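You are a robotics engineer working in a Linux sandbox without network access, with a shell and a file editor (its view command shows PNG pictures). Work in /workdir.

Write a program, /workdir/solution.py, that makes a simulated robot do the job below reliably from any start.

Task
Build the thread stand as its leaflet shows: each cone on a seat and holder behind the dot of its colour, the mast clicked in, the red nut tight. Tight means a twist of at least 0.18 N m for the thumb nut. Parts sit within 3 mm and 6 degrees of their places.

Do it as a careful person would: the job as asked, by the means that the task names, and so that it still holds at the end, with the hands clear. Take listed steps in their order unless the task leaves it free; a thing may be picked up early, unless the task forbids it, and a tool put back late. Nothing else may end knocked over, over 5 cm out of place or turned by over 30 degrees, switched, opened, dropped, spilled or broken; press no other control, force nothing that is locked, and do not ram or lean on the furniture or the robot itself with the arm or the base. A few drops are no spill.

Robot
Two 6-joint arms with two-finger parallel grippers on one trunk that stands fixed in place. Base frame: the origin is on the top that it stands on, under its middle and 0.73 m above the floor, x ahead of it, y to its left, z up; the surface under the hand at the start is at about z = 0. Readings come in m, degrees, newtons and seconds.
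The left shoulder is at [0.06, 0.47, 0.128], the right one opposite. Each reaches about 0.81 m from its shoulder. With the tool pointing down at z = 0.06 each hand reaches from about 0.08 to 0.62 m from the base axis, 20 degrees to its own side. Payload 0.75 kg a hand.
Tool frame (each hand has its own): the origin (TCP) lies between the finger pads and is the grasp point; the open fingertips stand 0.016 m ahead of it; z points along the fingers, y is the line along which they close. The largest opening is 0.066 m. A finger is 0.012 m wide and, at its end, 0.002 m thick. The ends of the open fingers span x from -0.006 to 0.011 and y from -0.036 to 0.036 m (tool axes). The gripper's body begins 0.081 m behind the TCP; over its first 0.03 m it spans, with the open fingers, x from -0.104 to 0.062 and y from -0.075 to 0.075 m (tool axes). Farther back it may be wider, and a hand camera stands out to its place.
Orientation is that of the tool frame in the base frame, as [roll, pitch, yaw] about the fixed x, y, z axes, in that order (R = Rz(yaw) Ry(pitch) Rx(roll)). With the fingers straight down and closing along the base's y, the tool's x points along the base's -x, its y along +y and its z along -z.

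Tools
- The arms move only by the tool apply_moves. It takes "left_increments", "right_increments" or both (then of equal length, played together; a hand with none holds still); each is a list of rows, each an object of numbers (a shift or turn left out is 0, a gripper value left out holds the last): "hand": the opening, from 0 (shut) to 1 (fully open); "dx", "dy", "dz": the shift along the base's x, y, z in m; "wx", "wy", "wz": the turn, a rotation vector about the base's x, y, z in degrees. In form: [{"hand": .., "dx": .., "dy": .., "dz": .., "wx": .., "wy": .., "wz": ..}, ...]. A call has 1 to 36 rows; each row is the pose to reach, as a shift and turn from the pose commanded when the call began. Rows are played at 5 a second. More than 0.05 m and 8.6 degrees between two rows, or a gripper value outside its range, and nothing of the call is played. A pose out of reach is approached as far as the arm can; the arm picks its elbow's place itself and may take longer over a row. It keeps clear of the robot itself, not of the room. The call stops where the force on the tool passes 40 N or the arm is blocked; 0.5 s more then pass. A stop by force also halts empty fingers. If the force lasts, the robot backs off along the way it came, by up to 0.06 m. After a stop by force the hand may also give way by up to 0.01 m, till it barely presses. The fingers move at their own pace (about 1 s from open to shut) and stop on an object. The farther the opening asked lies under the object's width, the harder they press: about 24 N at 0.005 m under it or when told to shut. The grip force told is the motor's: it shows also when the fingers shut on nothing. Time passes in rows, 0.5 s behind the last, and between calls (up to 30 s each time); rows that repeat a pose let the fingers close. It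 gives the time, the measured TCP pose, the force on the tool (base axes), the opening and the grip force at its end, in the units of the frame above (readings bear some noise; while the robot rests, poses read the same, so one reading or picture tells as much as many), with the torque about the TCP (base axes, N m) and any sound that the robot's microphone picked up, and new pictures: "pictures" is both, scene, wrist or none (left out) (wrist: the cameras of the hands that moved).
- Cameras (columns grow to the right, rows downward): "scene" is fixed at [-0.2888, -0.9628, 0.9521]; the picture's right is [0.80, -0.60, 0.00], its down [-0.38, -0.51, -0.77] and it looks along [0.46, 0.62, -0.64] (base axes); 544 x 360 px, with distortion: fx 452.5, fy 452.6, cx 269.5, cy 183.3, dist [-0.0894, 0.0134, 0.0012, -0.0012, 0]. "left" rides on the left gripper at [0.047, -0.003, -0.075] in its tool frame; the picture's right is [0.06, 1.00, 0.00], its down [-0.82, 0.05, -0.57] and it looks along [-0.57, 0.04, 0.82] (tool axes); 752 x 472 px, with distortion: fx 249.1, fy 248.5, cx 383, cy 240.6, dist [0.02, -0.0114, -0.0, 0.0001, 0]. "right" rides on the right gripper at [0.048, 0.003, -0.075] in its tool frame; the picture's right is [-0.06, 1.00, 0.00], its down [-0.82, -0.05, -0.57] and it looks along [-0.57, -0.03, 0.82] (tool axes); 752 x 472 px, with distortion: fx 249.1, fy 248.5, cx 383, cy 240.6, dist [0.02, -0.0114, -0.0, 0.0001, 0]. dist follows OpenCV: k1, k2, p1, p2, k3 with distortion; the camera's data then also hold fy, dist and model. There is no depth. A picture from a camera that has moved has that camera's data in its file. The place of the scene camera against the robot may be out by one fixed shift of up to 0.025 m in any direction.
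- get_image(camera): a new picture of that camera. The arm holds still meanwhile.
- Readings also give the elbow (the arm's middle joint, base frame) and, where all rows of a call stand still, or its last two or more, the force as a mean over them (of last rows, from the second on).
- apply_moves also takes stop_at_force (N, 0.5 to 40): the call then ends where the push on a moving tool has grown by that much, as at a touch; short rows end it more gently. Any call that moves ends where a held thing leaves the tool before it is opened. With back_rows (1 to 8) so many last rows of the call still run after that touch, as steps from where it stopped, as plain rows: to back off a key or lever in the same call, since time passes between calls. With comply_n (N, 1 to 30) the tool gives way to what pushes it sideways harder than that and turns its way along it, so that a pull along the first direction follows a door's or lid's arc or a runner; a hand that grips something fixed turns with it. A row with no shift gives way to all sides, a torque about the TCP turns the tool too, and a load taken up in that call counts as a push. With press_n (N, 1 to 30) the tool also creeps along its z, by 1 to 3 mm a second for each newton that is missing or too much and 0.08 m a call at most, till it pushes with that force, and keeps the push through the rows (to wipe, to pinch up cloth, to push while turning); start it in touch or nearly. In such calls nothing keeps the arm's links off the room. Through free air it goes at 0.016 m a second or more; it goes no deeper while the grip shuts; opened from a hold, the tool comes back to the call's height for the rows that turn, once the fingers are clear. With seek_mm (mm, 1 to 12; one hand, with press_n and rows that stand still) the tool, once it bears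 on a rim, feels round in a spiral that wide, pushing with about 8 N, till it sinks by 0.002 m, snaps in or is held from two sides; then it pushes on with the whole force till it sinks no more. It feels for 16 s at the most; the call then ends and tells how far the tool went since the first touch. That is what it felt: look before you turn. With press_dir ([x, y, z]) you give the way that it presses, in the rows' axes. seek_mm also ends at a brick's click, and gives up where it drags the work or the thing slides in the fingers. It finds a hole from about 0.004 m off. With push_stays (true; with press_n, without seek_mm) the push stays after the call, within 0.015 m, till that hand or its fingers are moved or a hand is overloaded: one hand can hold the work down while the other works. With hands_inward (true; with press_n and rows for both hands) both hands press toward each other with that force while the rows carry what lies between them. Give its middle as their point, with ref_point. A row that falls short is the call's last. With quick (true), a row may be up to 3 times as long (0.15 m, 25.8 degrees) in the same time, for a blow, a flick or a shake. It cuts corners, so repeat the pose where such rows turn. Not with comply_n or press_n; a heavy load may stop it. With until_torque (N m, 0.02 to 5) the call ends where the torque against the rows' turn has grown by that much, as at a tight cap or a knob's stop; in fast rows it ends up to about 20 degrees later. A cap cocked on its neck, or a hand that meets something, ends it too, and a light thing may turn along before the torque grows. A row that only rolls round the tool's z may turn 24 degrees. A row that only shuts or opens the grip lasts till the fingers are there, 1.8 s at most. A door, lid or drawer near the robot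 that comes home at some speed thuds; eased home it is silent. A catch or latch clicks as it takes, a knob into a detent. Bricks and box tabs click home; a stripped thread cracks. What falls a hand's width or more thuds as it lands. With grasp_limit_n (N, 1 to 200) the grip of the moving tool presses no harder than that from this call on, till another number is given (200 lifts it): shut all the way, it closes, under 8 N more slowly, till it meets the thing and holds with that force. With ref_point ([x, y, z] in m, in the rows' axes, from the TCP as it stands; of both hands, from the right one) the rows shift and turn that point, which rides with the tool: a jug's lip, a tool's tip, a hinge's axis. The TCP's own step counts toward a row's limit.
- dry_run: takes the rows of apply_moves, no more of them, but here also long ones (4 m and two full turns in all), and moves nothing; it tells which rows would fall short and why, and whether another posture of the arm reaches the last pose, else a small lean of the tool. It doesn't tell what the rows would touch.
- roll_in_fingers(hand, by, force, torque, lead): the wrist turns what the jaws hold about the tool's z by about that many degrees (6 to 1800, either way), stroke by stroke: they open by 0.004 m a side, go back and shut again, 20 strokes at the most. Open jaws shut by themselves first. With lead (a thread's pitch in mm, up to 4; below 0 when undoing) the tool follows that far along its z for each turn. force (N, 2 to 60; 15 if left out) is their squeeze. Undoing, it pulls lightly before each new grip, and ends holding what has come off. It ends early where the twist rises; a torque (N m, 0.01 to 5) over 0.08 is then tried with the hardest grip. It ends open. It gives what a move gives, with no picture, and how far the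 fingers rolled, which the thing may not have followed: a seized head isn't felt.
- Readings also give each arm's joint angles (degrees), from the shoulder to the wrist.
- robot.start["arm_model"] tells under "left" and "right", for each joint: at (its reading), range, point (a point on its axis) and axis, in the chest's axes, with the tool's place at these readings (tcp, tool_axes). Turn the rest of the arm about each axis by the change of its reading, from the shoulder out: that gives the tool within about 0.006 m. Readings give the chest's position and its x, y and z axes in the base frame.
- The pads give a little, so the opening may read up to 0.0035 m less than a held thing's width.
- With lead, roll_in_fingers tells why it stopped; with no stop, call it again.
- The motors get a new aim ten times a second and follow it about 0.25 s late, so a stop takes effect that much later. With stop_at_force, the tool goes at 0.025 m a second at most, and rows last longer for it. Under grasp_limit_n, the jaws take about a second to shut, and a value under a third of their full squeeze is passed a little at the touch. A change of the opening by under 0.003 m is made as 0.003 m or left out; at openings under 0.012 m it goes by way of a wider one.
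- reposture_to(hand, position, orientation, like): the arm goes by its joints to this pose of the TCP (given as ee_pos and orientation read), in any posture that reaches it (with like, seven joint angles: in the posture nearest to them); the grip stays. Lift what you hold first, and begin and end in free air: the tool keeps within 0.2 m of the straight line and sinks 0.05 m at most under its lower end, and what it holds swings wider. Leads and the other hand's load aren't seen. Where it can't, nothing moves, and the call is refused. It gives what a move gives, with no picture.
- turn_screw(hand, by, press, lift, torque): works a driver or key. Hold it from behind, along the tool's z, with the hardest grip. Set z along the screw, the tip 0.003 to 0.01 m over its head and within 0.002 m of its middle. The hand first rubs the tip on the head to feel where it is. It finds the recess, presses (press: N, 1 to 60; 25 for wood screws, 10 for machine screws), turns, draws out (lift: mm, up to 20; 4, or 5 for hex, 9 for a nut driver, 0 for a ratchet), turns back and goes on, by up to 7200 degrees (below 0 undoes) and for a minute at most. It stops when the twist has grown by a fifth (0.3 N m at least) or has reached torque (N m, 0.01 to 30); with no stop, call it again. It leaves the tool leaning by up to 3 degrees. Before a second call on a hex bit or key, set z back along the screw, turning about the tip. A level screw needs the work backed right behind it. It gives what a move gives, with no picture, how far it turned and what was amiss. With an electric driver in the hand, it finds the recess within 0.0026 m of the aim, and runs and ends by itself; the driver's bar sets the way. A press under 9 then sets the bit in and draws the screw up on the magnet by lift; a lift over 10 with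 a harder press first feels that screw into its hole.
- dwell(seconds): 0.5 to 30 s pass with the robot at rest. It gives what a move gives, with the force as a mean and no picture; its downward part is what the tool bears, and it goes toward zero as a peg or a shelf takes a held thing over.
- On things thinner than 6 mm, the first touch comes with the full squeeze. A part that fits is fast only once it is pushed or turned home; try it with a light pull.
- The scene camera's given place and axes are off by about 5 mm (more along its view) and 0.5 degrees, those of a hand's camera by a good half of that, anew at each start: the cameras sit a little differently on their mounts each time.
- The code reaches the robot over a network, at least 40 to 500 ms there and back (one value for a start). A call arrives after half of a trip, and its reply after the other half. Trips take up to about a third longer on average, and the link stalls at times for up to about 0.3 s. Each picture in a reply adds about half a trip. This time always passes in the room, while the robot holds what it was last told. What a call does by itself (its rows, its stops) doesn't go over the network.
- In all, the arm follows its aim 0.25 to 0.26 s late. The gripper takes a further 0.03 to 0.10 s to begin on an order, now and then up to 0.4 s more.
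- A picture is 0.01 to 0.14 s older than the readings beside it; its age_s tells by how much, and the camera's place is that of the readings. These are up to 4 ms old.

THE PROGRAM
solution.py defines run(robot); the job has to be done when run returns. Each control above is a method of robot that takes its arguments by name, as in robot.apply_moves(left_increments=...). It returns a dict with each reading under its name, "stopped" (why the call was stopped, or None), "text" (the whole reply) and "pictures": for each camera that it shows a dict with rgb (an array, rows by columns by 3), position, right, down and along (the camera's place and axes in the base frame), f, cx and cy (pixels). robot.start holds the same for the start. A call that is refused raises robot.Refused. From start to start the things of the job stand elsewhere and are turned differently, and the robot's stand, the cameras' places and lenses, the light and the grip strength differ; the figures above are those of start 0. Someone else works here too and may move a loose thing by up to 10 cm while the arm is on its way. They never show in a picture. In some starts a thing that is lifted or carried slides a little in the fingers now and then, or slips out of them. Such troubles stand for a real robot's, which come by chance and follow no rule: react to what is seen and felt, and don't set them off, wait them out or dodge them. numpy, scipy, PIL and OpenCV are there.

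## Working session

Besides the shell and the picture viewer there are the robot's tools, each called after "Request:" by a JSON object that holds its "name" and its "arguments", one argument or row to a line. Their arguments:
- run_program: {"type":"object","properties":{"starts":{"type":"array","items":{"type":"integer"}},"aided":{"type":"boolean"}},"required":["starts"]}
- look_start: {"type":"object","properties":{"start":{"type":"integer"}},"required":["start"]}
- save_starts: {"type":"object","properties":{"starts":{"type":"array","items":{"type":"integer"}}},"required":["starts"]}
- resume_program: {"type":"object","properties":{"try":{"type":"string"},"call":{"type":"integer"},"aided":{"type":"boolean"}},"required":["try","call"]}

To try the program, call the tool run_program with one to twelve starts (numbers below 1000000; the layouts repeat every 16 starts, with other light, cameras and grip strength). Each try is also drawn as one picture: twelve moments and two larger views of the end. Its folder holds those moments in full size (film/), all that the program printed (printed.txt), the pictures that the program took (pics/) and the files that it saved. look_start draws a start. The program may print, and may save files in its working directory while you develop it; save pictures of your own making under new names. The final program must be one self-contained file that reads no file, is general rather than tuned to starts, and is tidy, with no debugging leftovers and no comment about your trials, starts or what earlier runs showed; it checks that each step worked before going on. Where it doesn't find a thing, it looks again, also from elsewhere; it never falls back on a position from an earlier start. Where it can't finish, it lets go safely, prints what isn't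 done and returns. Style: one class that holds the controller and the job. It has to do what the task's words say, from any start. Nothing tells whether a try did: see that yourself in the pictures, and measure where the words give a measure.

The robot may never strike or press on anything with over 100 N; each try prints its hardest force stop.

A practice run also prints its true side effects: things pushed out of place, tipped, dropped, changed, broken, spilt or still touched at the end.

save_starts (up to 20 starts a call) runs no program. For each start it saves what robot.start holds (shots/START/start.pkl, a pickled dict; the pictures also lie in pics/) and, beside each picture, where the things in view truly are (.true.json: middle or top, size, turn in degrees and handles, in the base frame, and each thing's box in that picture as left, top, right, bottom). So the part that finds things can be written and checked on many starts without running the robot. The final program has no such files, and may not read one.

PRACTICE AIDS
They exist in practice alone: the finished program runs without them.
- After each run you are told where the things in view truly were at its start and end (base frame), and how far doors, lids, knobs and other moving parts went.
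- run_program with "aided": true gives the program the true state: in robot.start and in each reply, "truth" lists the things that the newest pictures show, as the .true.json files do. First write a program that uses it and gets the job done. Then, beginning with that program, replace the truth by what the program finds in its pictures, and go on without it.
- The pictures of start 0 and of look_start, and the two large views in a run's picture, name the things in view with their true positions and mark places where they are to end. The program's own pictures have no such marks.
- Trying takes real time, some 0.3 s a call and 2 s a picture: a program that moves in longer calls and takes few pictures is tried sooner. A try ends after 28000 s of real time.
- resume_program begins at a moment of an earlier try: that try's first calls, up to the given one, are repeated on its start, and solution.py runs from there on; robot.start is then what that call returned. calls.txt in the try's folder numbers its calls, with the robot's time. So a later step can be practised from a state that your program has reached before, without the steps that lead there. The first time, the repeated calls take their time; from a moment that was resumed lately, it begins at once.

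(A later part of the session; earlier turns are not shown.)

View /tmp/r.png

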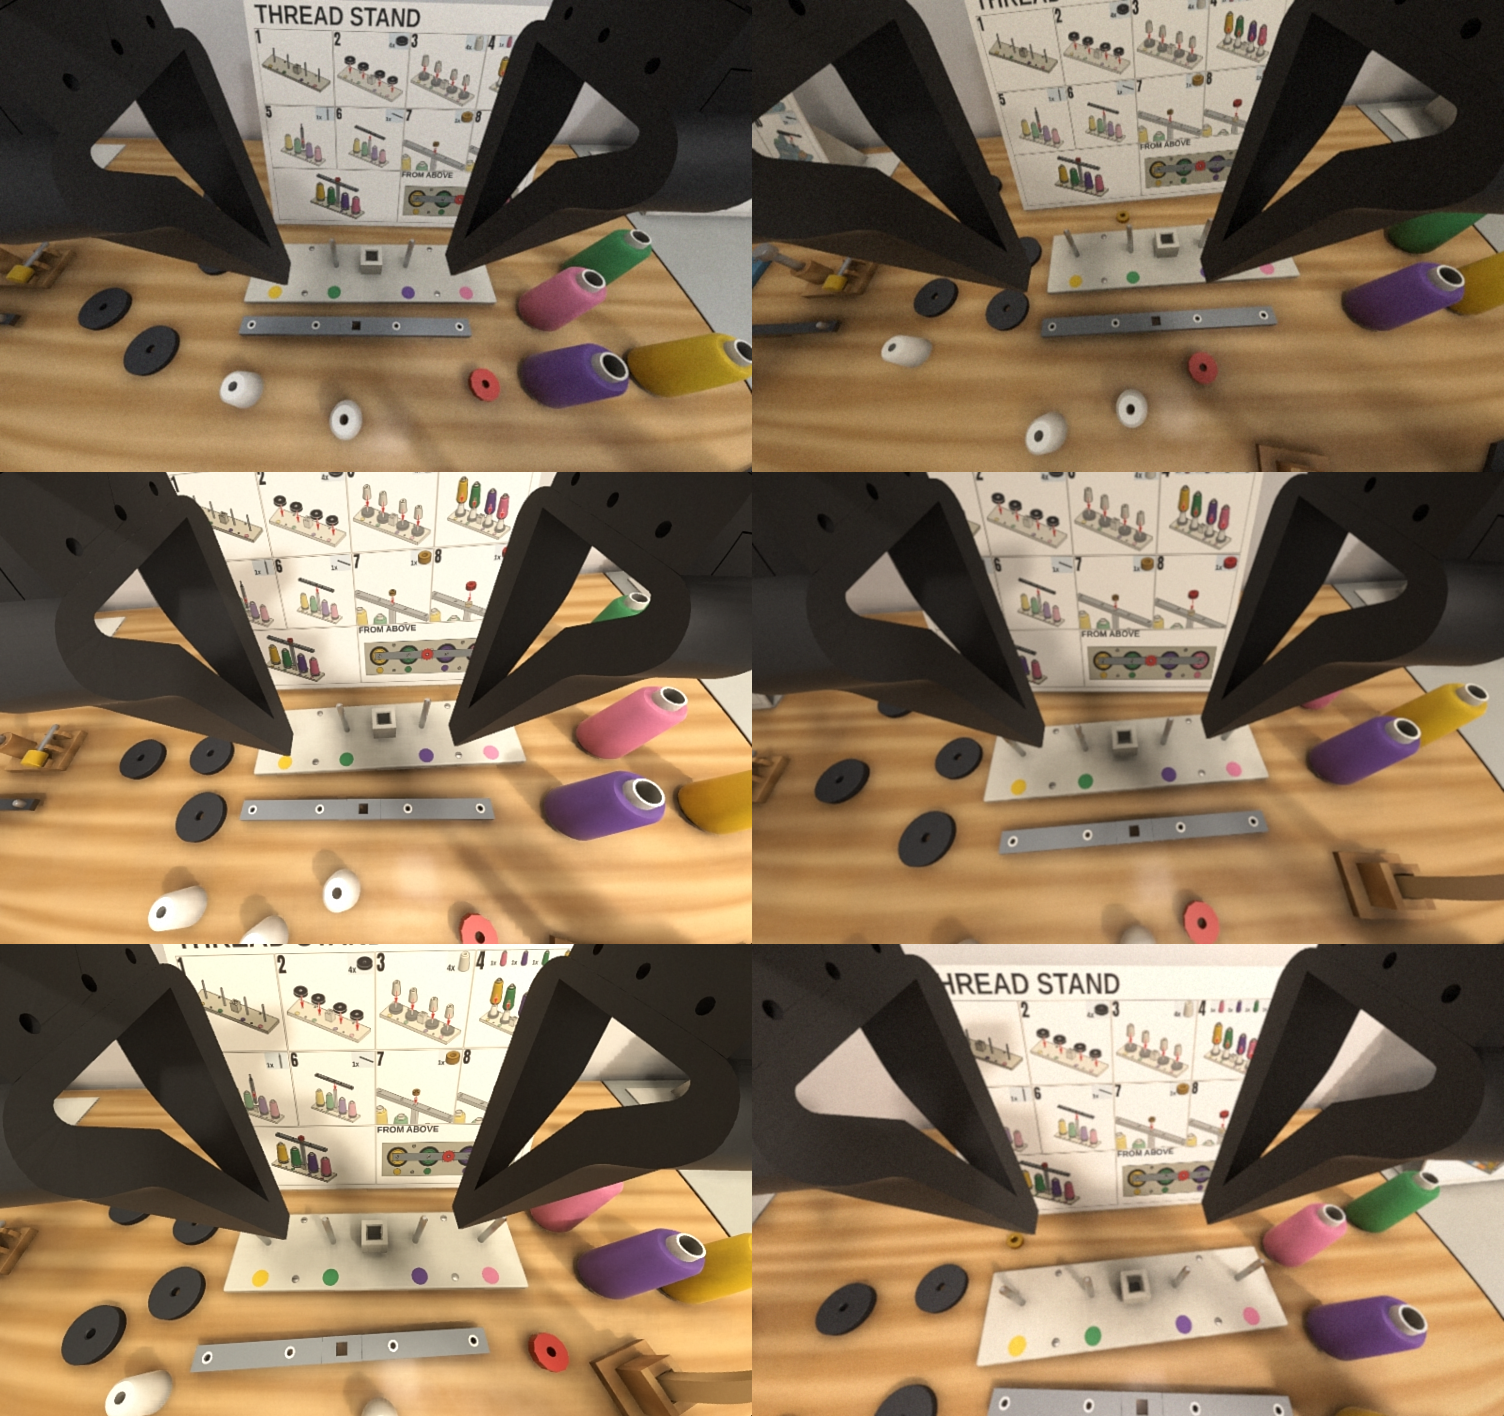

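```bash
mkdir -p /workdir/dev; cd /workdir; cat > solution.py <<'E'
import numpy as np, pickle, os, sys, time
from scipy.spatial.transform import Rotation as Ro
def run(robot):
    print(os.getcwd(), os.listdir('.'), [a for a in dir(robot) if not a.startswith('_')])
    log=[('start',None,robot.start)]
    cur={h:(np.array(robot.start[h+'_ee_pos']),Ro.from_euler('xyz',robot.start[h+'_orientation'],degrees=True)) for h in('left','right')}
    def ori(yaw,lean=0):
        return Ro.from_euler('z',yaw,degrees=True)*Ro.from_euler('y',-lean,degrees=True)*Ro.from_euler('xyz',[180,0,180],degrees=True)
    def go(h,p,R,pic='wrist',hand=None,show=False):
        p0,R0=cur[h]; d=np.array(p)-p0; w=(R*R0.inv()).as_rotvec(degrees=True)
        n=int(max(np.linalg.norm(d)/0.03,np.linalg.norm(w)/7,1))+1
        rows=[dict(dx=d[0]*k/n,dy=d[1]*k/n,dz=d[2]*k/n,wx=w[0]*k/n,wy=w[1]*k/n,wz=w[2]*k/n) for k in range(1,n+1)]
        rows+= [dict(rows[-1])]*2
        if hand is not None:
            for r in rows: r['hand']=hand
        t=time.time()
        r=robot.apply_moves(**{h+'_increments':rows},pictures=pic)
        cur[h]=(np.array(p,float),R)
        e=np.array(r[h+'_ee_pos'])-p; ew=(Ro.from_euler('xyz',r[h+'_orientation'],degrees=True)*R.inv()).as_rotvec(degrees=True)
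        print(len(log),h,np.round(p,3),'err',np.round(e*1000,1),np.round(ew,1),r['stopped'],r[h+'_contact_force'],r[h+'_joint angles'],r['time_s'],round(time.time()-t,2))
        if show: print(r['text']); print(r.keys())
        log.append((h,(p,R.as_matrix()),r))
        return r
    go('left',[0.30,0.33,0.28],ori(0),show=True)
    go('right',[0.36,-0.06,0.2],ori(0,20))
    go('right',[0.42,-0.06,0.2],ori(0,20),hand=1)
    go('right',[0.47,0.02,0.16],ori(0,20))
    go('right',[0.47,-0.15,0.16],ori(0,20))
    go('right',[0.40,-0.06,0.16],ori(0,0))
    go('right',[0.42,-0.06,0.16],ori(0,-20))
    go('right',[0.42,-0.06,0.11],ori(0,0))
    go('right',[0.36,-0.06,0.11],ori(45,20))
    go('right',[0.36,-0.06,0.11],ori(0,20))
    go('right',[0.32,-0.06,0.06],ori(0,10))
    go('right',[0.30,-0.045,0.05],ori(0,0))
    go('right',[0.245,-0.081,0.07],ori(0,0))
    go('right',[0.245,-0.081,0.3],ori(0,0))
    go('right',[0.268,-0.333,0.30],ori(0,0))
    go('right',[0.268,-0.333,0.25],ori(0,0))
    go('right',[0.24,-0.333,0.25],ori(0,20))
    go('right',[0.37,-0.348,0.25],ori(0,0))
    go('right',[0.37,-0.348,0.15],ori(0,0))
    go('left',[0.314,0.223,0.15],ori(0))
    go('left',[0.314,0.223,0.05],ori(0))
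    go('left',[0.314,0.223,0.05],ori(0),hand=0.5)
    go('left',[0.314,0.223,0.05],ori(0),hand=0.0)
    pickle.dump(log,open('log.pkl','wb'))
E
```

```text
(no output)
```

Request:
{"name": "run_program", "arguments": {
  "starts": [10],
  "aided": true
}}

```text
start 10: the program ran to its end; ended at 46 s after 23 calls; force stops 0; side effects: none; picture: runs/003_start10/film.png
truly, at the start (base frame, m): cone seat middle [0.355, 0.149, 0.006], turned -91.0 degrees; cone holder middle [0.168, 0.082, 0.021], turned -122.0 degrees; overlock thread cone middle [0.362, -0.432, 0.054], turned -82.0 degrees; cone seat middle [0.314, 0.223, 0.006], turned -92.0 degrees; cone holder middle [0.265, 0.14, 0.021], turned -94.0 degrees; overlock thread cone middle [0.526, -0.439, 0.054], turned -128.0 degrees; cone seat middle [0.44, 0.159, 0.006], turned -95.0 degrees; cone holder middle [0.175, -0.01, 0.021], turned -100.0 degrees; overlock thread cone middle [0.369, -0.348, 0.054], turned -80.0 degrees; cone seat middle [0.469, 0.26, 0.006], turned -84.0 degrees; cone holder middle [0.243, -0.081, 0.021], turned -111.0 degrees; overlock thread cone middle [0.447, -0.32, 0.054], turned -88.0 degrees; thread guide bar middle [0.299, -0.045, 0.006], turned -88.0 degrees; brass collar middle [0.076, -0.139, 0.005], turned -39.0 degrees; square mast middle [0.268, -0.333, 0.111], turned -73.0 degrees; thumb nut middle [0.295, -0.251, 0.008], turned 117.0 degrees
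truly, at the end (base frame, m): cone seat middle [0.355, 0.149, 0.006], turned -91.0 degrees; cone holder middle [0.168, 0.082, 0.021], turned -122.0 degrees; overlock thread cone middle [0.362, -0.432, 0.054], turned -82.0 degrees; cone seat middle [0.314, 0.223, 0.006], turned -92.0 degrees; cone holder middle [0.265, 0.14, 0.021], turned -94.0 degrees; overlock thread cone middle [0.526, -0.439, 0.054], turned -128.0 degrees; cone seat middle [0.44, 0.159, 0.006], turned -95.0 degrees; cone holder middle [0.175, -0.01, 0.021], turned -100.0 degrees; overlock thread cone middle [0.369, -0.348, 0.054], turned -80.0 degrees; cone seat middle [0.469, 0.26, 0.006], turned -84.0 degrees; cone holder middle [0.243, -0.081, 0.021], turned -111.0 degrees; overlock thread cone middle [0.447, -0.32, 0.054], turned -88.0 degrees; thread guide bar middle [0.299, -0.045, 0.006], turned -88.0 degrees; brass collar middle [0.076, -0.139, 0.005], turned -39.0 degrees; square mast middle [0.268, -0.333, 0.111], turned -73.0 degrees; thumb nut middle [0.295, -0.251, 0.008], turned 117.0 degrees
0.5, 0.0, 91.5, 49.7] 11.2 2.1
7 right [ 0.42 -0.06  0.16] err [-20.4 -32.5  17.4] [ 0.4 -0.3 -0.3] None [-19.7, -16.9, -9.0] [42.7, 49.7, 0.0, 23.1, 15.9, 120.7, 49.5] 12.9 1.83
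8 right [ 0.42 -0.06  0.11] err [-20.8 -33.4   2.1] [-0.9  1.3 -0.1] None [16.3, 17.9, 2.1] [47.9, 33.2, 0.0, 63.4, 0.4, 84.9, 47.9] 14.7 1.75
9 right [ 0.36 -0.06  0.11] err [-19.8 -34.    7.7] [-0.6  1.5  0. ] None [9.8, 11.9, 0.4] [54.3, 12.6, 0.0, 97.1, -3.0, 52.1, 10.8] 17.4 2.41
10 right [ 0.36 -0.06  0.11] err [-21.4 -35.2  18.7] [ 0.6 -0.5  0.4] None [-7.4, -12.4, -3.3] [60.7, 15.8, 0.0, 90.5, -19.4, 64.0, 67.5] 19.9 2.34
11 right [ 0.32 -0.06  0.06] err [-19.1 -33.1  24.5] [ 0.9 -0.9 -0. ] None [3.0, 3.7, 6.0] [61.5, 17.8, 0.0, 94.7, -10.4, 61.8, 66.0] 21.7 1.76
12 right [ 0.3   -0.045  0.05 ] err [-23.2 -35.7  18.9] [ 0.5 -0.7 -0.1] None [-7.8, -13.8, -3.0] [61.0, 21.8, 0.0, 91.0, -0.3, 66.5, 61.2] 23.2 1.58
13 right [ 0.245 -0.081  0.07 ] err [-20.1 -33.9  12.3] [-0.7 -0.1  0.1] None [7.0, 14.5, -0.2] [65.3, 12.2, 0.0, 102.8, -0.3, 65.6, 65.3] 24.9 1.81
14 right [ 0.245 -0.081  0.3  ] err [-21.1 -32.9  19.9] [ 0.5 -0.6  0. ] None [-7.3, -14.9, -13.1] [65.5, 9.7, 0.0, 59.7, -0.3, 110.0, 65.3] 27.6 2.53
15 right [ 0.268 -0.333  0.3  ] err [-17.4 -29.2  22.7] [ 0.8 -0.4 -0.1] None [8.2, 5.4, 7.8] [29.1, -24.1, 0.0, 95.4, 0.5, 107.9, 29.3] 30.6 3.1
16 right [ 0.268 -0.333  0.25 ] err [-18.6 -31.3  21.4] [ 0.5  0.1 -0.1] None [9.1, 5.1, 8.2] [28.7, -26.4, 0.0, 107.2, 0.5, 99.0, 28.9] 32.1 1.68
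17 right [ 0.24  -0.333  0.25 ] err [-20.1 -30.4  22.1] [0.5 0.  0.3] None [5.6, 4.6, 9.1] [48.7, -41.3, 0.0, 118.4, -14.4, 89.1, 46.9] 33.8 1.95
18 right [ 0.37  -0.348  0.25 ] err [-22.3 -32.8  19.7] [ 0.9 -0.4 -0.1] None [-10.3, -1.5, -10.4] [16.7, -11.0, 0.0, 94.2, 0.8, 96.2, 16.8] 35.9 2.08
19 right [ 0.37  -0.348  0.15 ] err [-21.5 -32.8  25.1] [ 1.  -0.8 -0.2] None [1.5, -0.3, 7.7] [16.7, -10.5, 0.0, 111.8, 0.8, 77.6, 16.6] 37.9 2.39
20 left [0.314 0.223 0.15 ] err [-0.5  1.1  6.5] [-0.4 -0.5 -0.2] None [0.5, 0.4, 4.5] [44.2, 0.0, 0.0, 103.8, 0.0, 75.6, 43.9] 40.2 2.38
21 left [0.314 0.223 0.05 ] err [-1.1  0.5  6. ] [-0.4 -0.5 -0.2] None [0.7, 0.3, 6.4] [44.3, 7.6, 0.0, 115.1, 0.0, 56.7, 44.1] 42.1 2.03
22 left [0.314 0.223 0.05 ] err [-1.  -0.1  5.2] [-0.5 -0.4 -0.3] None [-1.2, 0.0, 3.9] [44.2, 7.6, 0.0, 115.2, 0.2, 56.6, 43.8] 44.1 1.94
23 left [0.314 0.223 0.05 ] err [-0.8  1.1  4.6] [-0.3 -0.5 -0.3] None [2.2, -0.5, 3.7] [44.2, 7.7, 0.0, 115.2, -0.1, 56.6, 44.0] 46.0 1.84
```

```bash
cd /workdir; ls runs/003_start10 runs/003_start10/pics | head -30; head -40 runs/003_start10/printed.txt | cut -c1-600; cat runs/003_start10/calls.txt | cut -c1-300 | head
```

```text
runs/003_start10:
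calls.txt
film
film.png
log.pkl
pics
printed.txt
solution.py

runs/003_start10/pics:
000_left.json
000_left.png
000_right.json
000_right.png
000_scene.json
000_scene.png
001_left.json
001_left.png
002_right.json
002_right.png
003_right.json
003_right.png
005_right.json
005_right.png
006_right.json
006_right.png
007_right.json
007_right.png
009_right.json
009_right.png
/workdir/runs/003_start10 ['.link', 'solution.py', 'printed.txt', 'pics'] ['Refused', 'start']
1 left [0.3  0.33 0.28] err [ 3.6 -2.5 -2. ] [ 0.3  0.3 -0.2] None [8.7, -6.6, 4.7] [30.4, -13.7, 0.0, 95.2, -0.1, 98.9, 30.2] 1.8 1.99
time_s: 1.8
left_ee_pos: [0.3036, 0.3275, 0.278]
left_orientation: [179.7, -0.3, 179.8]
left_contact_force: [8.7, -6.6, 4.7]
left_mean force: [9.7, -6.43, 4.73]
left_moment: [-0.11, -0.38, 0.06]
left_width: 0.066
left_grip_force: 0.1
left_joint angles: [30.4, -13.7, 0.0, 95.2, -0.1, 98.9, 30.2]
left_elbow: [0.0492, 0.477, 0.434]
right_ee_pos: [0.3459, -0.0781, 0.2434]
right_orientation: [-179.3, -0.4, -179.9]
right_contact_force: [-0.6, -3.3, -1.2]
right_mean force: [-1.34, -3.0, -2.25]
right_moment: [0.15, 0.04, 0.02]
right_width: 0.066
right_grip_force: 0.0
right_joint angles: [53.9, 29.6, 0.0, 44.2, 0.0, 107.0, 53.8]
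right_elbow: [0.178, -0.3081, 0.3591]
left joints allow a turn about the tool's z of: [200.0, -140.0]
chest position: [0.0001, -0.0, 0.128]
chest axes: [[1.0, 0.0, 0.0], [0.0, 1.0, 0.0], [0.0, 0.0, 1.0]]
dict_keys(['stopped', 'text', 'time_s', 'left_ee_pos', 'left_orientation', 'left_contact_force', 'left_mean force', 'left_moment', 'left_width', 'left_grip_force', 'left_joint angles', 'left_elbow', 'right_ee_pos', 'right_orientation', 'right_contact_force', 'right_mean force', 'right_moment', 'right_width', 'right_grip_force', 'right_joint angles', 'right_elbow', "left joints allow a turn about the tool's z of", 'chest position', 'chest axes', 'truth', 'pictures'])
2 right [ 0.36 -0.06  0.2 ] err [  1.    0.8 -10.9] [-1.2  0.6  0.4] None [11.9, 20.1, 5.6] [60.5, 24.0, 0.0, 66.2, -17.6, 81.4, 61.2] 3.5 1.77
3 right [ 0.42 -0.06  0.2 ] err [-3.  -2.1  2.6] [ 0.3 -0.4  0.4] None [-13.8, -19.6, -9.5] [54.7, 29.5, 0.0, 54.7, -16.3, 83.7, 54.4] 5.3 1.83
4 right [0.47 0.02 0.16] err [-19.8 -32.8  16.2] [ 0.3 -0.2  0.3] None [-2.2, -3.9, 0.3] [54.8, 53.8, 0.0, 15.4, -16.4, 98.2, 50.5] 6.9 1.96
5 right [ 0.47 -0.15  0.16] err [-20.7 -29.9   5.5] [-0.7  0.9  0.3] None [14.2, 12.9, 4.3] [42.0, 15.9, 0.0, 82.9, -14.1, 67.7, 45.4] 9.3 2.65
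6 right [ 0.4  -0.06  0.16] err [-20.4 -34.6  17.6] [ 0.4 -0.4 -0.2] None [-13.8, -17.0, -8.3] [49.6, 27.5, 0.0, 60.5, 0.0, 91.5, 49.7] 11.2 2.1
7 right [ 0.42 -0.06  0.16] err [-20.4 -32.5  17.4] [ 0.4 -0.3 -0.3] None [-19.7, -16.9, -9.0] [42.7, 49.7, 0.0, 23.1, 15.9, 120.7, 49.5] 12.9 1.83
8 right [ 0.42 -0.06  0.11] err [-20.8 -33.4   2.1] [-0.9  1.3 -0.1] None [16.3, 17.9, 2.1] [47.9, 33.2, 0.0, 63.4, 0.4, 84.9, 47.9] 14.7 1.75
9 right [ 0.36 -0.06  0.11] err [-19.8 -34.    7.7] [-0.6  1.5  0. ] None [9.8, 11.9, 0.4] [54.3, 12.6, 0.0, 97.1, -3.0, 52.1, 10.8] 17.4 2.41
10 right [ 0.36 -0.06  0.11] err [-21.4 -35.2  18.7] [ 0.6 -0.5  0.4] None [-7.4, -12.4, -3.3] [60.7, 15.8, 0.0, 90.5, -19.4, 64.0, 67.5] 19.9 2.34
11 right [ 0.32 -0.06  0.06] err [-19.1 -33.1  24.5] [ 0.9 -0.9 -0. ] None [3.0, 3.7, 6.0] [61.5, 17.8, 0.0, 94.7, -10.4, 61.8, 66.0] 21.7 1.76
12 right [ 0.3   -0.045  0.05 ] err [-23.2 -35.7  18.9] [ 0.5 -0.7 -0.1] None [-7.8, -13.8, -3.0] [61.0, 21.8, 0.0, 91.0, -0.3, 66.5, 61.2] 23.2 1.58
13 right [ 0.245 -0.081  0.07 ] err [-20.1 -33.9  12.3] [-0.7 -0.1  0.1] None [7.0, 14.5, -0.2] [65.3, 12.2, 0.0, 102.8, -0.3, 65.6, 65.3] 24.9 1.81
14 right [ 0.245 -0.081  0.3  ] err [-21.1 -32.9  19.9] [ 0.5 -0.6  0. ] None [-7.3, -14.9, -13.1] [65.5, 9.7, 0.0, 59.7, -0.3, 110.0, 65.3] 27.6 2.53
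15 right [ 0.268 -0.333  0.3  ] err [-17.4 -29.2  22.7] [ 0.8 -0.4 -0.1] None [8.2, 5.4, 7.8] [29.1, -24.1, 0.0, 95.4, 0.5, 107.9, 29.3] 30.6 3.1
16 right [ 0.268 -0.333  0.25 ] err [-18.6 -31.3  21.4] [ 0.5  0.1 -0.1] None [9.1, 5.1, 8.2] [28.7, -26.4, 0.0, 107.2, 0.5, 99.0, 28.9] 32.1 1.68
1 1.8 s apply_moves
2 3.5 s apply_moves
3 5.3 s apply_moves
4 6.9 s apply_moves
5 9.3 s apply_moves
6 11.2 s apply_moves
7 12.9 s apply_moves
8 14.7 s apply_moves
9 17.4 s apply_moves
10 19.9 s apply_moves
```

View /workdir/runs/003_start10/film.png

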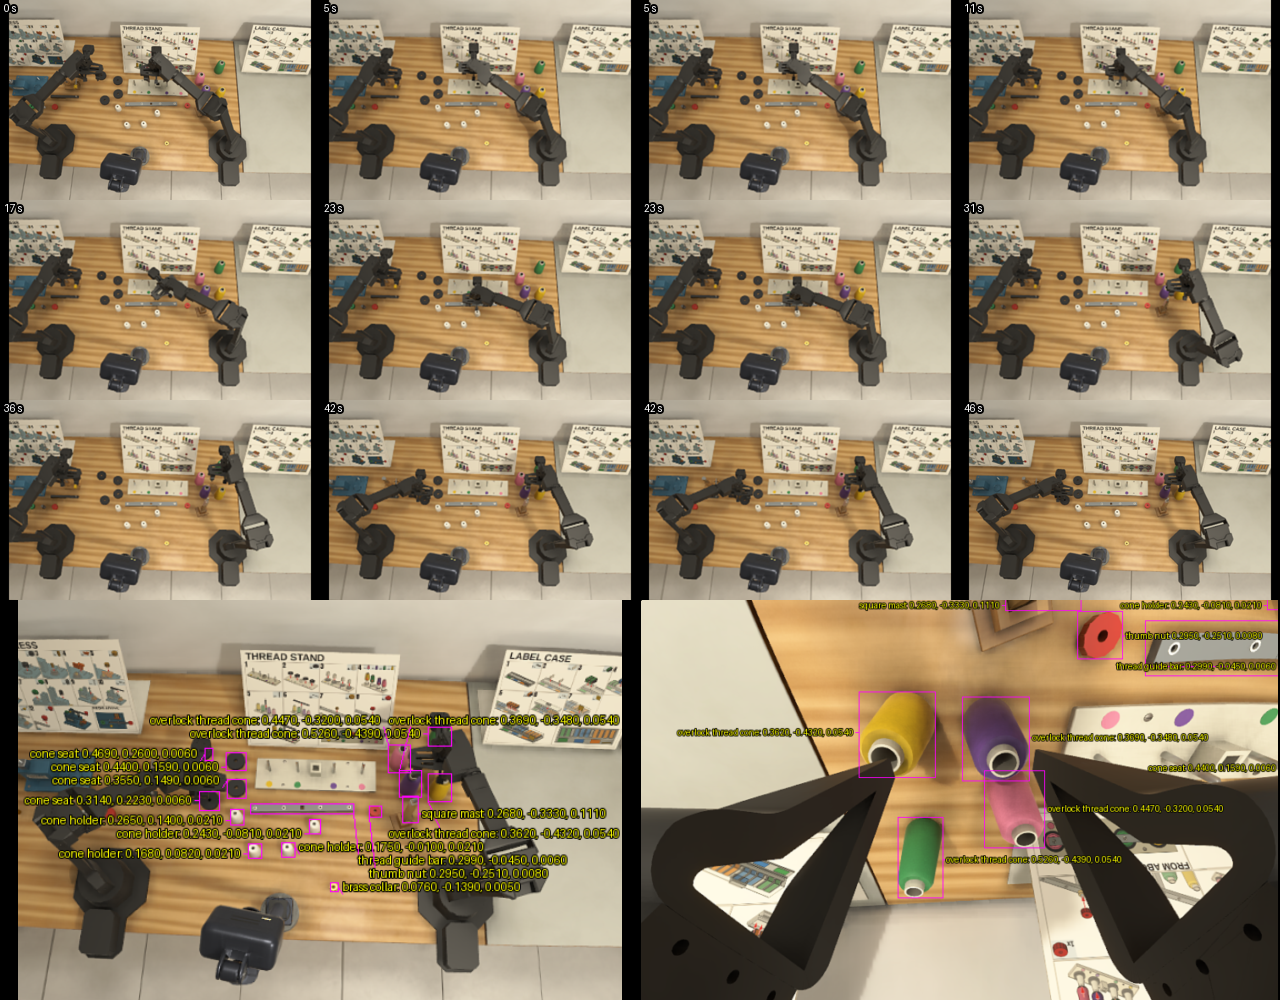

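```bash
cd /workdir; cat > dev/mont.py <<'E'
import pickle,sys,numpy as np
from PIL import Image, ImageDraw
def mont(ims,out,cols=2,scale=1,rot=True,labels=None):
    ims=[Image.fromarray(np.ascontiguousarray(i[::-1,::-1]) if rot else i) for i in ims]
    w=max(i.size[0] for i in ims); h=max(i.size[1] for i in ims); w=int(w*scale);h=int(h*scale)
    W=Image.new('RGB',(w*cols,h*((len(ims)+cols-1)//cols)))
    for k,i in enumerate(ims):
        i=i.resize((int(i.size[0]*scale),int(i.size[1]*scale)),Image.LANCZOS)
        if labels: ImageDraw.Draw(i).text((3,3),str(labels[k]),fill=(0,255,255))
        W.paste(i,((k%cols)*w,(k//cols)*h))
    W.save(out)
E
python3 -c "
import pickle,sys; sys.path.insert(0,'dev')
from mont import *
log=pickle.load(open('runs/003_start10/log.pkl','rb'))
g=lambda i: log[i][2]['pictures'][log[i][0]]['rgb']
mont([g(i) for i in (3,4,5,7,8,9)],'/tmp/a.png')
mont([g(i) for i in (12,13,16,17,21,23)],'/tmp/b.png')
"
```

```text
(no output)
```

View /tmp/a.png

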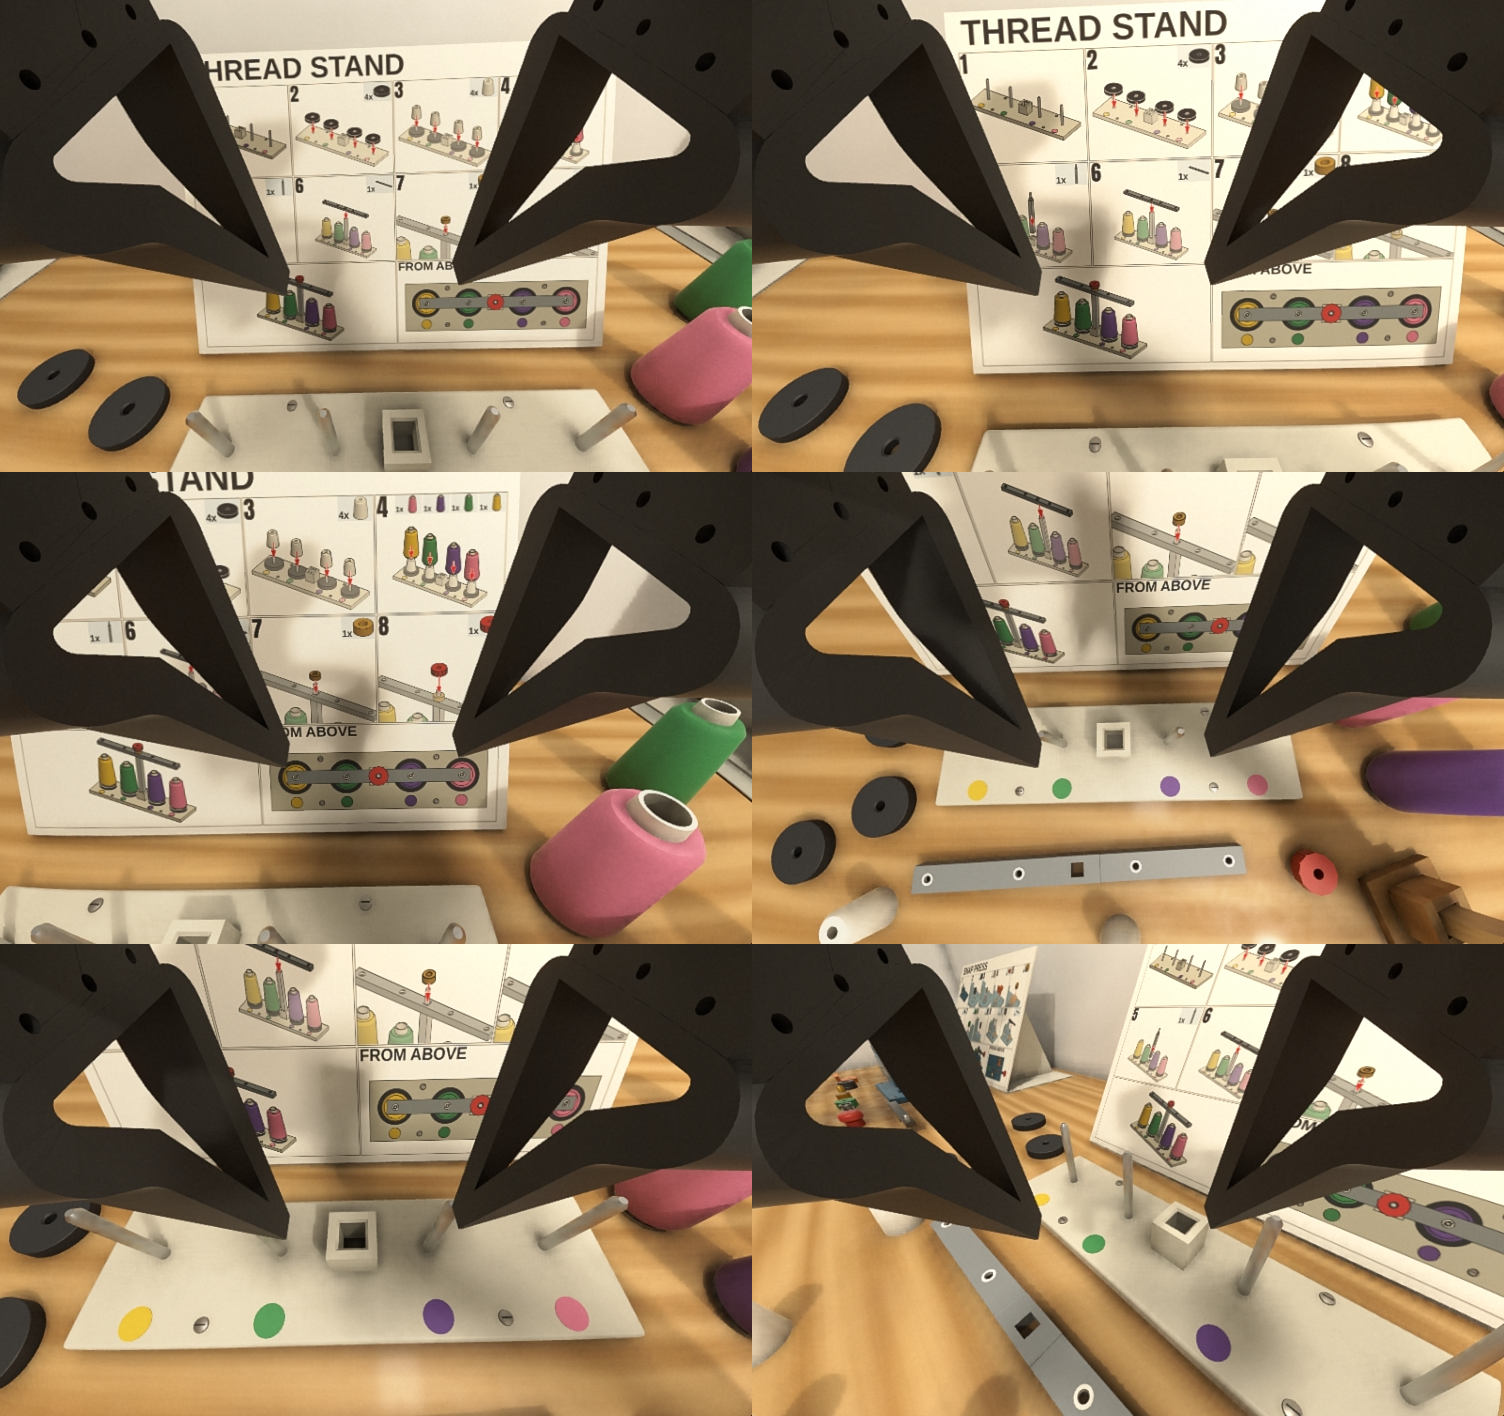

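View /tmp/b.png

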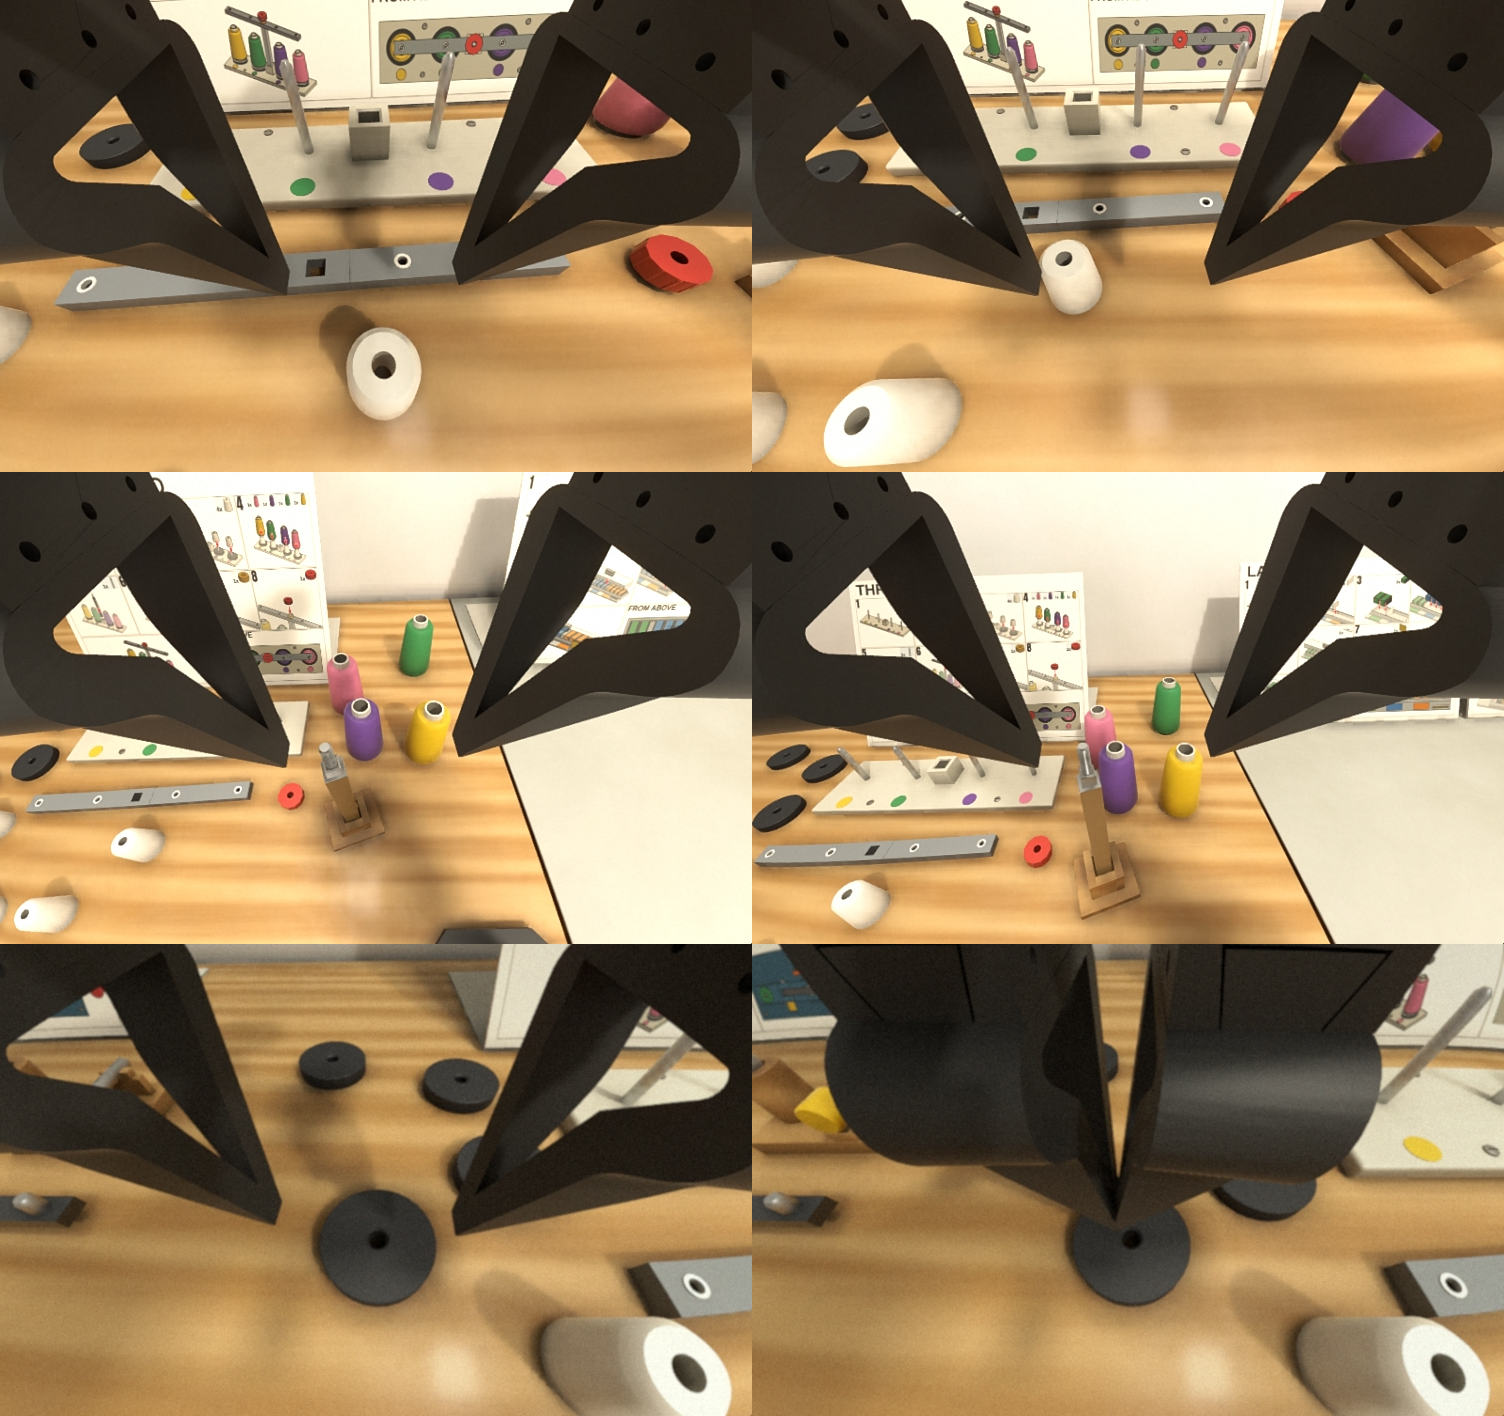

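```bash
cd /workdir; cat > dev/tb.py <<'E'
import pickle,sys,numpy as np,json
from scipy.spatial.transform import Rotation as Ro
from scipy.optimize import least_squares
np.set_printoptions(precision=2,suppress=True,linewidth=170)
def camRT(p):
    R=np.array([p['right'],p['down'],p['along']],float).T
    U,_,V=np.linalg.svd(R); return U@V,np.array(p['position'],float)
def proj(p,R,t,X):
    c=(X-t)@R; z=np.maximum(c[:,2],1e-3); x=c[:,0]/z;y=c[:,1]/z
    k1,k2,p1,p2,k3=p['dist']; r2=np.minimum(x*x+y*y,4); d=1+k1*r2+k2*r2*r2+k3*r2**3
    xd=x*d+2*p1*x*y+p2*(r2+2*x*x); yd=y*d+p1*(r2+2*y*y)+2*p2*x*y
    return np.c_[p['f']*xd+p['cx'],p['fy']*yd+p['cy']]
A=np.linspace(0,2*np.pi,60,endpoint=False)
def circ(r,z): return np.c_[r*np.cos(A),r*np.sin(A),np.full(len(A),z)]
SH={'cone seat':[(0.027,0),(0.027,0.011)],'cone holder':[(0.0175,0),(0.0125,0.041)],'overlock thread cone':[(0.027,0),(0.021,0.098),(0.0125,0.108)],'thumb nut':[(0.016,0),(0.016,0.016)],'brass collar':[(0.0105,0),(0.0105,0.01)]}
def pts(t,SH=SH):
    c=np.array(t['centre'],float); c[2]=t['foot_top_z'][0]
    return np.vstack([circ(*a) for a in SH[t['name']]])+c
def usable(th):
    return [t for t in th if t['name'] in SH and 'box' in t and t['tilt']<3]
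def res(p,R,t,th,SH=SH):
    o=[]
    for a in th:
        uv=proj(p,R,t,pts(a,SH)); b=np.r_[uv.min(0),uv.max(0)]; B=np.array(a['box'],float)
        ok=(B[0]>1)&(B[1]>1)&(B[2]<750)&(B[3]<470)
        if ok: o.append(b-B)
    return np.concatenate(o) if o else np.zeros(0)
def fit(p,th,SH=SH):
    R,t=camRT(p); th=usable(th)
    if len(res(p,R,t,th))<12: return None
    f=lambda x:res(p,Ro.from_rotvec(x[:3]).as_matrix()@R,t+x[3:],th,SH)
    s=least_squares(f,np.zeros(6),loss='soft_l1',x_scale=0.01)
    return Ro.from_rotvec(s.x[:3]).as_matrix()@R,t+s.x[3:],s.x,s.fun
if __name__=='__main__':
    log=pickle.load(open('runs/003_start10/log.pkl','rb'))
    print(type(log[3][2]['truth']), str(log[3][2]['truth'])[:900])
    import glob
    for s in range(16):
      st=pickle.load(open(f'shots/{s}/start.pkl','rb'))
      for h in ('left','right'):
        th=json.load(open(f'shots/{s}/pics/000_{h}.true.json'))['things']
        p=st['pictures'][h]; r=fit(p,th)
        if r is None: continue
        R,t=camRT(p); tcp=np.array(st[h+'_ee_pos']); d=r[0]@R.T@(tcp-t)+r[1]-tcp
        print(s,h,np.degrees(r[2][:3]),r[2][3:]*1000,'tcp',d*1000,'rms %.2f'%np.std(r[3]),len(r[3]),p['f'],p['cx'],p['cy'],p['dist'][:2])
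E
python3 dev/tb.py
```

```text
<class 'list'> [{'name': 'cone seat', 'centre': [0.355, 0.149, 0.006], 'size': [0.056, 0.053, 0.011], 'yaw': -91.0, 'tilt': 0, 'foot_top_z': [0.0, 0.011]}, {'name': 'cone holder', 'centre': [0.168, 0.082, 0.021], 'size': [0.035, 0.035, 0.041], 'yaw': -122.0, 'tilt': 0, 'foot_top_z': [0.0, 0.041]}, {'name': 'overlock thread cone', 'centre': [0.362, -0.432, 0.054], 'size': [0.056, 0.053, 0.108], 'yaw': -82.0, 'tilt': 0, 'foot_top_z': [0.0, 0.108]}, {'name': 'cone seat', 'centre': [0.314, 0.223, 0.006], 'size': [0.056, 0.053, 0.011], 'yaw': -92.0, 'tilt': 0, 'foot_top_z': [0.0, 0.011]}, {'name': 'cone holder', 'centre': [0.265, 0.14, 0.021], 'size': [0.035, 0.035, 0.041], 'yaw': -94.0, 'tilt': 0, 'foot_top_z': [0.0, 0.041]}, {'name': 'overlock thread cone', 'centre': [0.526, -0.439, 0.054], 'size': [0.056, 0.053, 0.108], 'yaw': -128.0, 'tilt': 0, 'foot_top_z': [0.0, 0.108]}, {'name': 'cone seat', 'centre'
0 left [ 0.45  1.2  -1.87] [-0.47  7.18  1.2 ] tcp [-1.97  6.29  0.26] rms 0.66 28 249.1 383.0 240.6 [ 0.02 -0.01]
0 right [-2.7  -3.51 -1.34] [-2.16  8.72 -6.42] tcp [ 2.27  4.06 -3.19] rms 4.93 28 249.1 383.0 240.6 [ 0.02 -0.01]
1 left [-3.49 -0.63  2.96] [-6.2   8.02 -6.91] tcp [-5.51  5.89 -6.54] rms 0.72 16 249.1 383.0 240.6 [ 0.02 -0.01]
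1 right [-0.71 -2.19  3.26] [-7.69  2.57  0.49] tcp [-4.7   4.45  2.4 ] rms 5.71 40 249.1 383.0 240.6 [ 0.02 -0.01]
2 left [ 1.12 -3.88 -0.26] [ -5.09   3.99 -12.24] tcp [-0.09  5.2  -8.73] rms 1.31 24 249.1 383.0 240.6 [ 0.02 -0.01]
2 right [4.05 0.64 0.86] [-6.91  1.97 -0.98] tcp [-7.75  8.06 -1.56] rms 5.85 44 249.1 383.0 240.6 [ 0.02 -0.01]
3 right [-2.47  0.29 -3.18] [5.93 1.98 2.2 ] tcp [ 5.24 -3.91  2.2 ] rms 4.48 52 249.1 383.0 240.6 [ 0.02 -0.01]
4 left [-0.86 -0.38 -0.01] [-2.2  -5.57  1.78] tcp [-1.71 -6.7   2.04] rms 0.61 24 249.1 383.0 240.6 [ 0.02 -0.01]
4 right [-2.14 -0.55  2.93] [-2.69 -3.01 -0.56] tcp [-1.79 -3.4   0.02] rms 6.70 36 249.1 383.0 240.6 [ 0.02 -0.01]
5 left [-4.   -0.79  2.72] [-11.99   8.23  -4.36] tcp [-11.09   5.28  -3.9 ] rms 0.54 16 249.1 383.0 240.6 [ 0.02 -0.01]
5 right [4.46 2.74 1.73] [-4.29 -2.98  6.74] tcp [-7.98  4.42  4.55] rms 9.74 32 249.1 383.0 240.6 [ 0.02 -0.01]
6 left [ 0.83  0.4  -0.98] [-0.27 13.08  2.2 ] tcp [-0.73 13.38  1.94] rms 0.51 20 249.1 383.0 240.6 [ 0.02 -0.01]
6 right [-5.8  -2.49  2.4 ] [-1.44 18.05 -9.56] tcp [ 2.06 12.49 -6.86] rms 2.98 20 249.1 383.0 240.6 [ 0.02 -0.01]
7 left [ 0.16 -2.39  4.85] [-3.4  -3.68 -8.1 ] tcp [-0.76  0.6  -6.07] rms 0.83 20 249.1 383.0 240.6 [ 0.02 -0.01]
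7 right [-2.05 -0.91  0.82] [-2.18  4.4   1.18] tcp [-0.91  2.36  2.1 ] rms 5.01 24 249.1 383.0 240.6 [ 0.02 -0.01]
8 left [-1.36 -1.28  1.51] [-7.01 -2.7  -1.79] tcp [-5.44 -3.21 -0.81] rms 0.66 36 249.1 383.0 240.6 [ 0.02 -0.01]
8 right [-2.51 -1.29 -3.6 ] [ 2.25  2.86 -2.49] tcp [ 3.55 -3.46 -1.13] rms 5.94 44 249.1 383.0 240.6 [ 0.02 -0.01]
9 left [-0.26  0.02 -0.99] [-1.36 -2.88  0.47] tcp [-1.33 -4.03  0.44] rms 0.76 16 249.1 383.0 240.6 [ 0.02 -0.01]
9 right [ 1.46  2.58 -1.21] [-2.46  3.65  4.01] tcp [-5.99  4.67  1.92] rms 12.16 28 249.1 383.0 240.6 [ 0.02 -0.01]
10 left [-0.99 -1.97 -2.33] [-10.57  13.55 -15.94] tcp [ -7.98  10.32 -14.32] rms 2.03 16 249.1 383.0 240.6 [ 0.02 -0.01]
10 right [ 1.   -0.39  2.54] [-1.51  1.69  0.74] tcp [-0.9   5.07  1.02] rms 5.84 28 249.1 383.0 240.6 [ 0.02 -0.01]
11 left [-2.49  1.36 -2.25] [-1.08 14.42 -0.35] tcp [-2.83  9.3  -1.5 ] rms 0.75 24 249.1 383.0 240.6 [ 0.02 -0.01]
11 right [-0.74 -4.13 -0.43] [-7.58  1.54 -5.85] tcp [-2.33  0.21 -2.13] rms 15.27 28 249.1 383.0 240.6 [ 0.02 -0.01]
12 left [-1.17  2.3  -2.24] [ 6.99  2.19 -0.16] tcp [ 4.   -1.11 -1.99] rms 0.85 28 249.1 383.0 240.6 [ 0.02 -0.01]
12 right [-0.49  0.58  0.94] [-1.84 -1.29  7.51] tcp [-2.56 -1.18  7.07] rms 5.92 48 249.1 383.0 240.6 [ 0.02 -0.01]
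13 left [ 3.45 -7.15  2.03] [-22.29  -8.41  -7.59] tcp [-13.51  -2.26  -0.82] rms 2.48 12 249.1 383.0 240.6 [ 0.02 -0.01]
13 right [-1.39 -2.74 -3.03] [-3.    8.99 -4.81] tcp [ 0.3   4.63 -2.37] rms 1.63 24 249.1 383.0 240.6 [ 0.02 -0.01]
14 left [ 1.08 -2.98  1.4 ] [ -0.5   -0.53 -11.11] tcp [ 3.27  2.09 -8.44] rms 0.76 16 249.1 383.0 240.6 [ 0.02 -0.01]
14 right [-4.7  -3.71 -1.19] [ 2.2   8.79 -7.16] tcp [ 6.85  1.67 -3.34] rms 3.54 20 249.1 383.0 240.6 [ 0.02 -0.01]
15 left [-2.74  3.22  0.9 ] [0.9  4.6  5.97] tcp [-3.45  1.64  3.3 ] rms 0.75 24 249.1 383.0 240.6 [ 0.02 -0.01]
15 right [ 0.85 -1.52  2.46] [-2.91  5.79 -2.86] tcp [-0.84  9.01 -1.59] rms 7.45 28 249.1 383.0 240.6 [ 0.02 -0.01]
```

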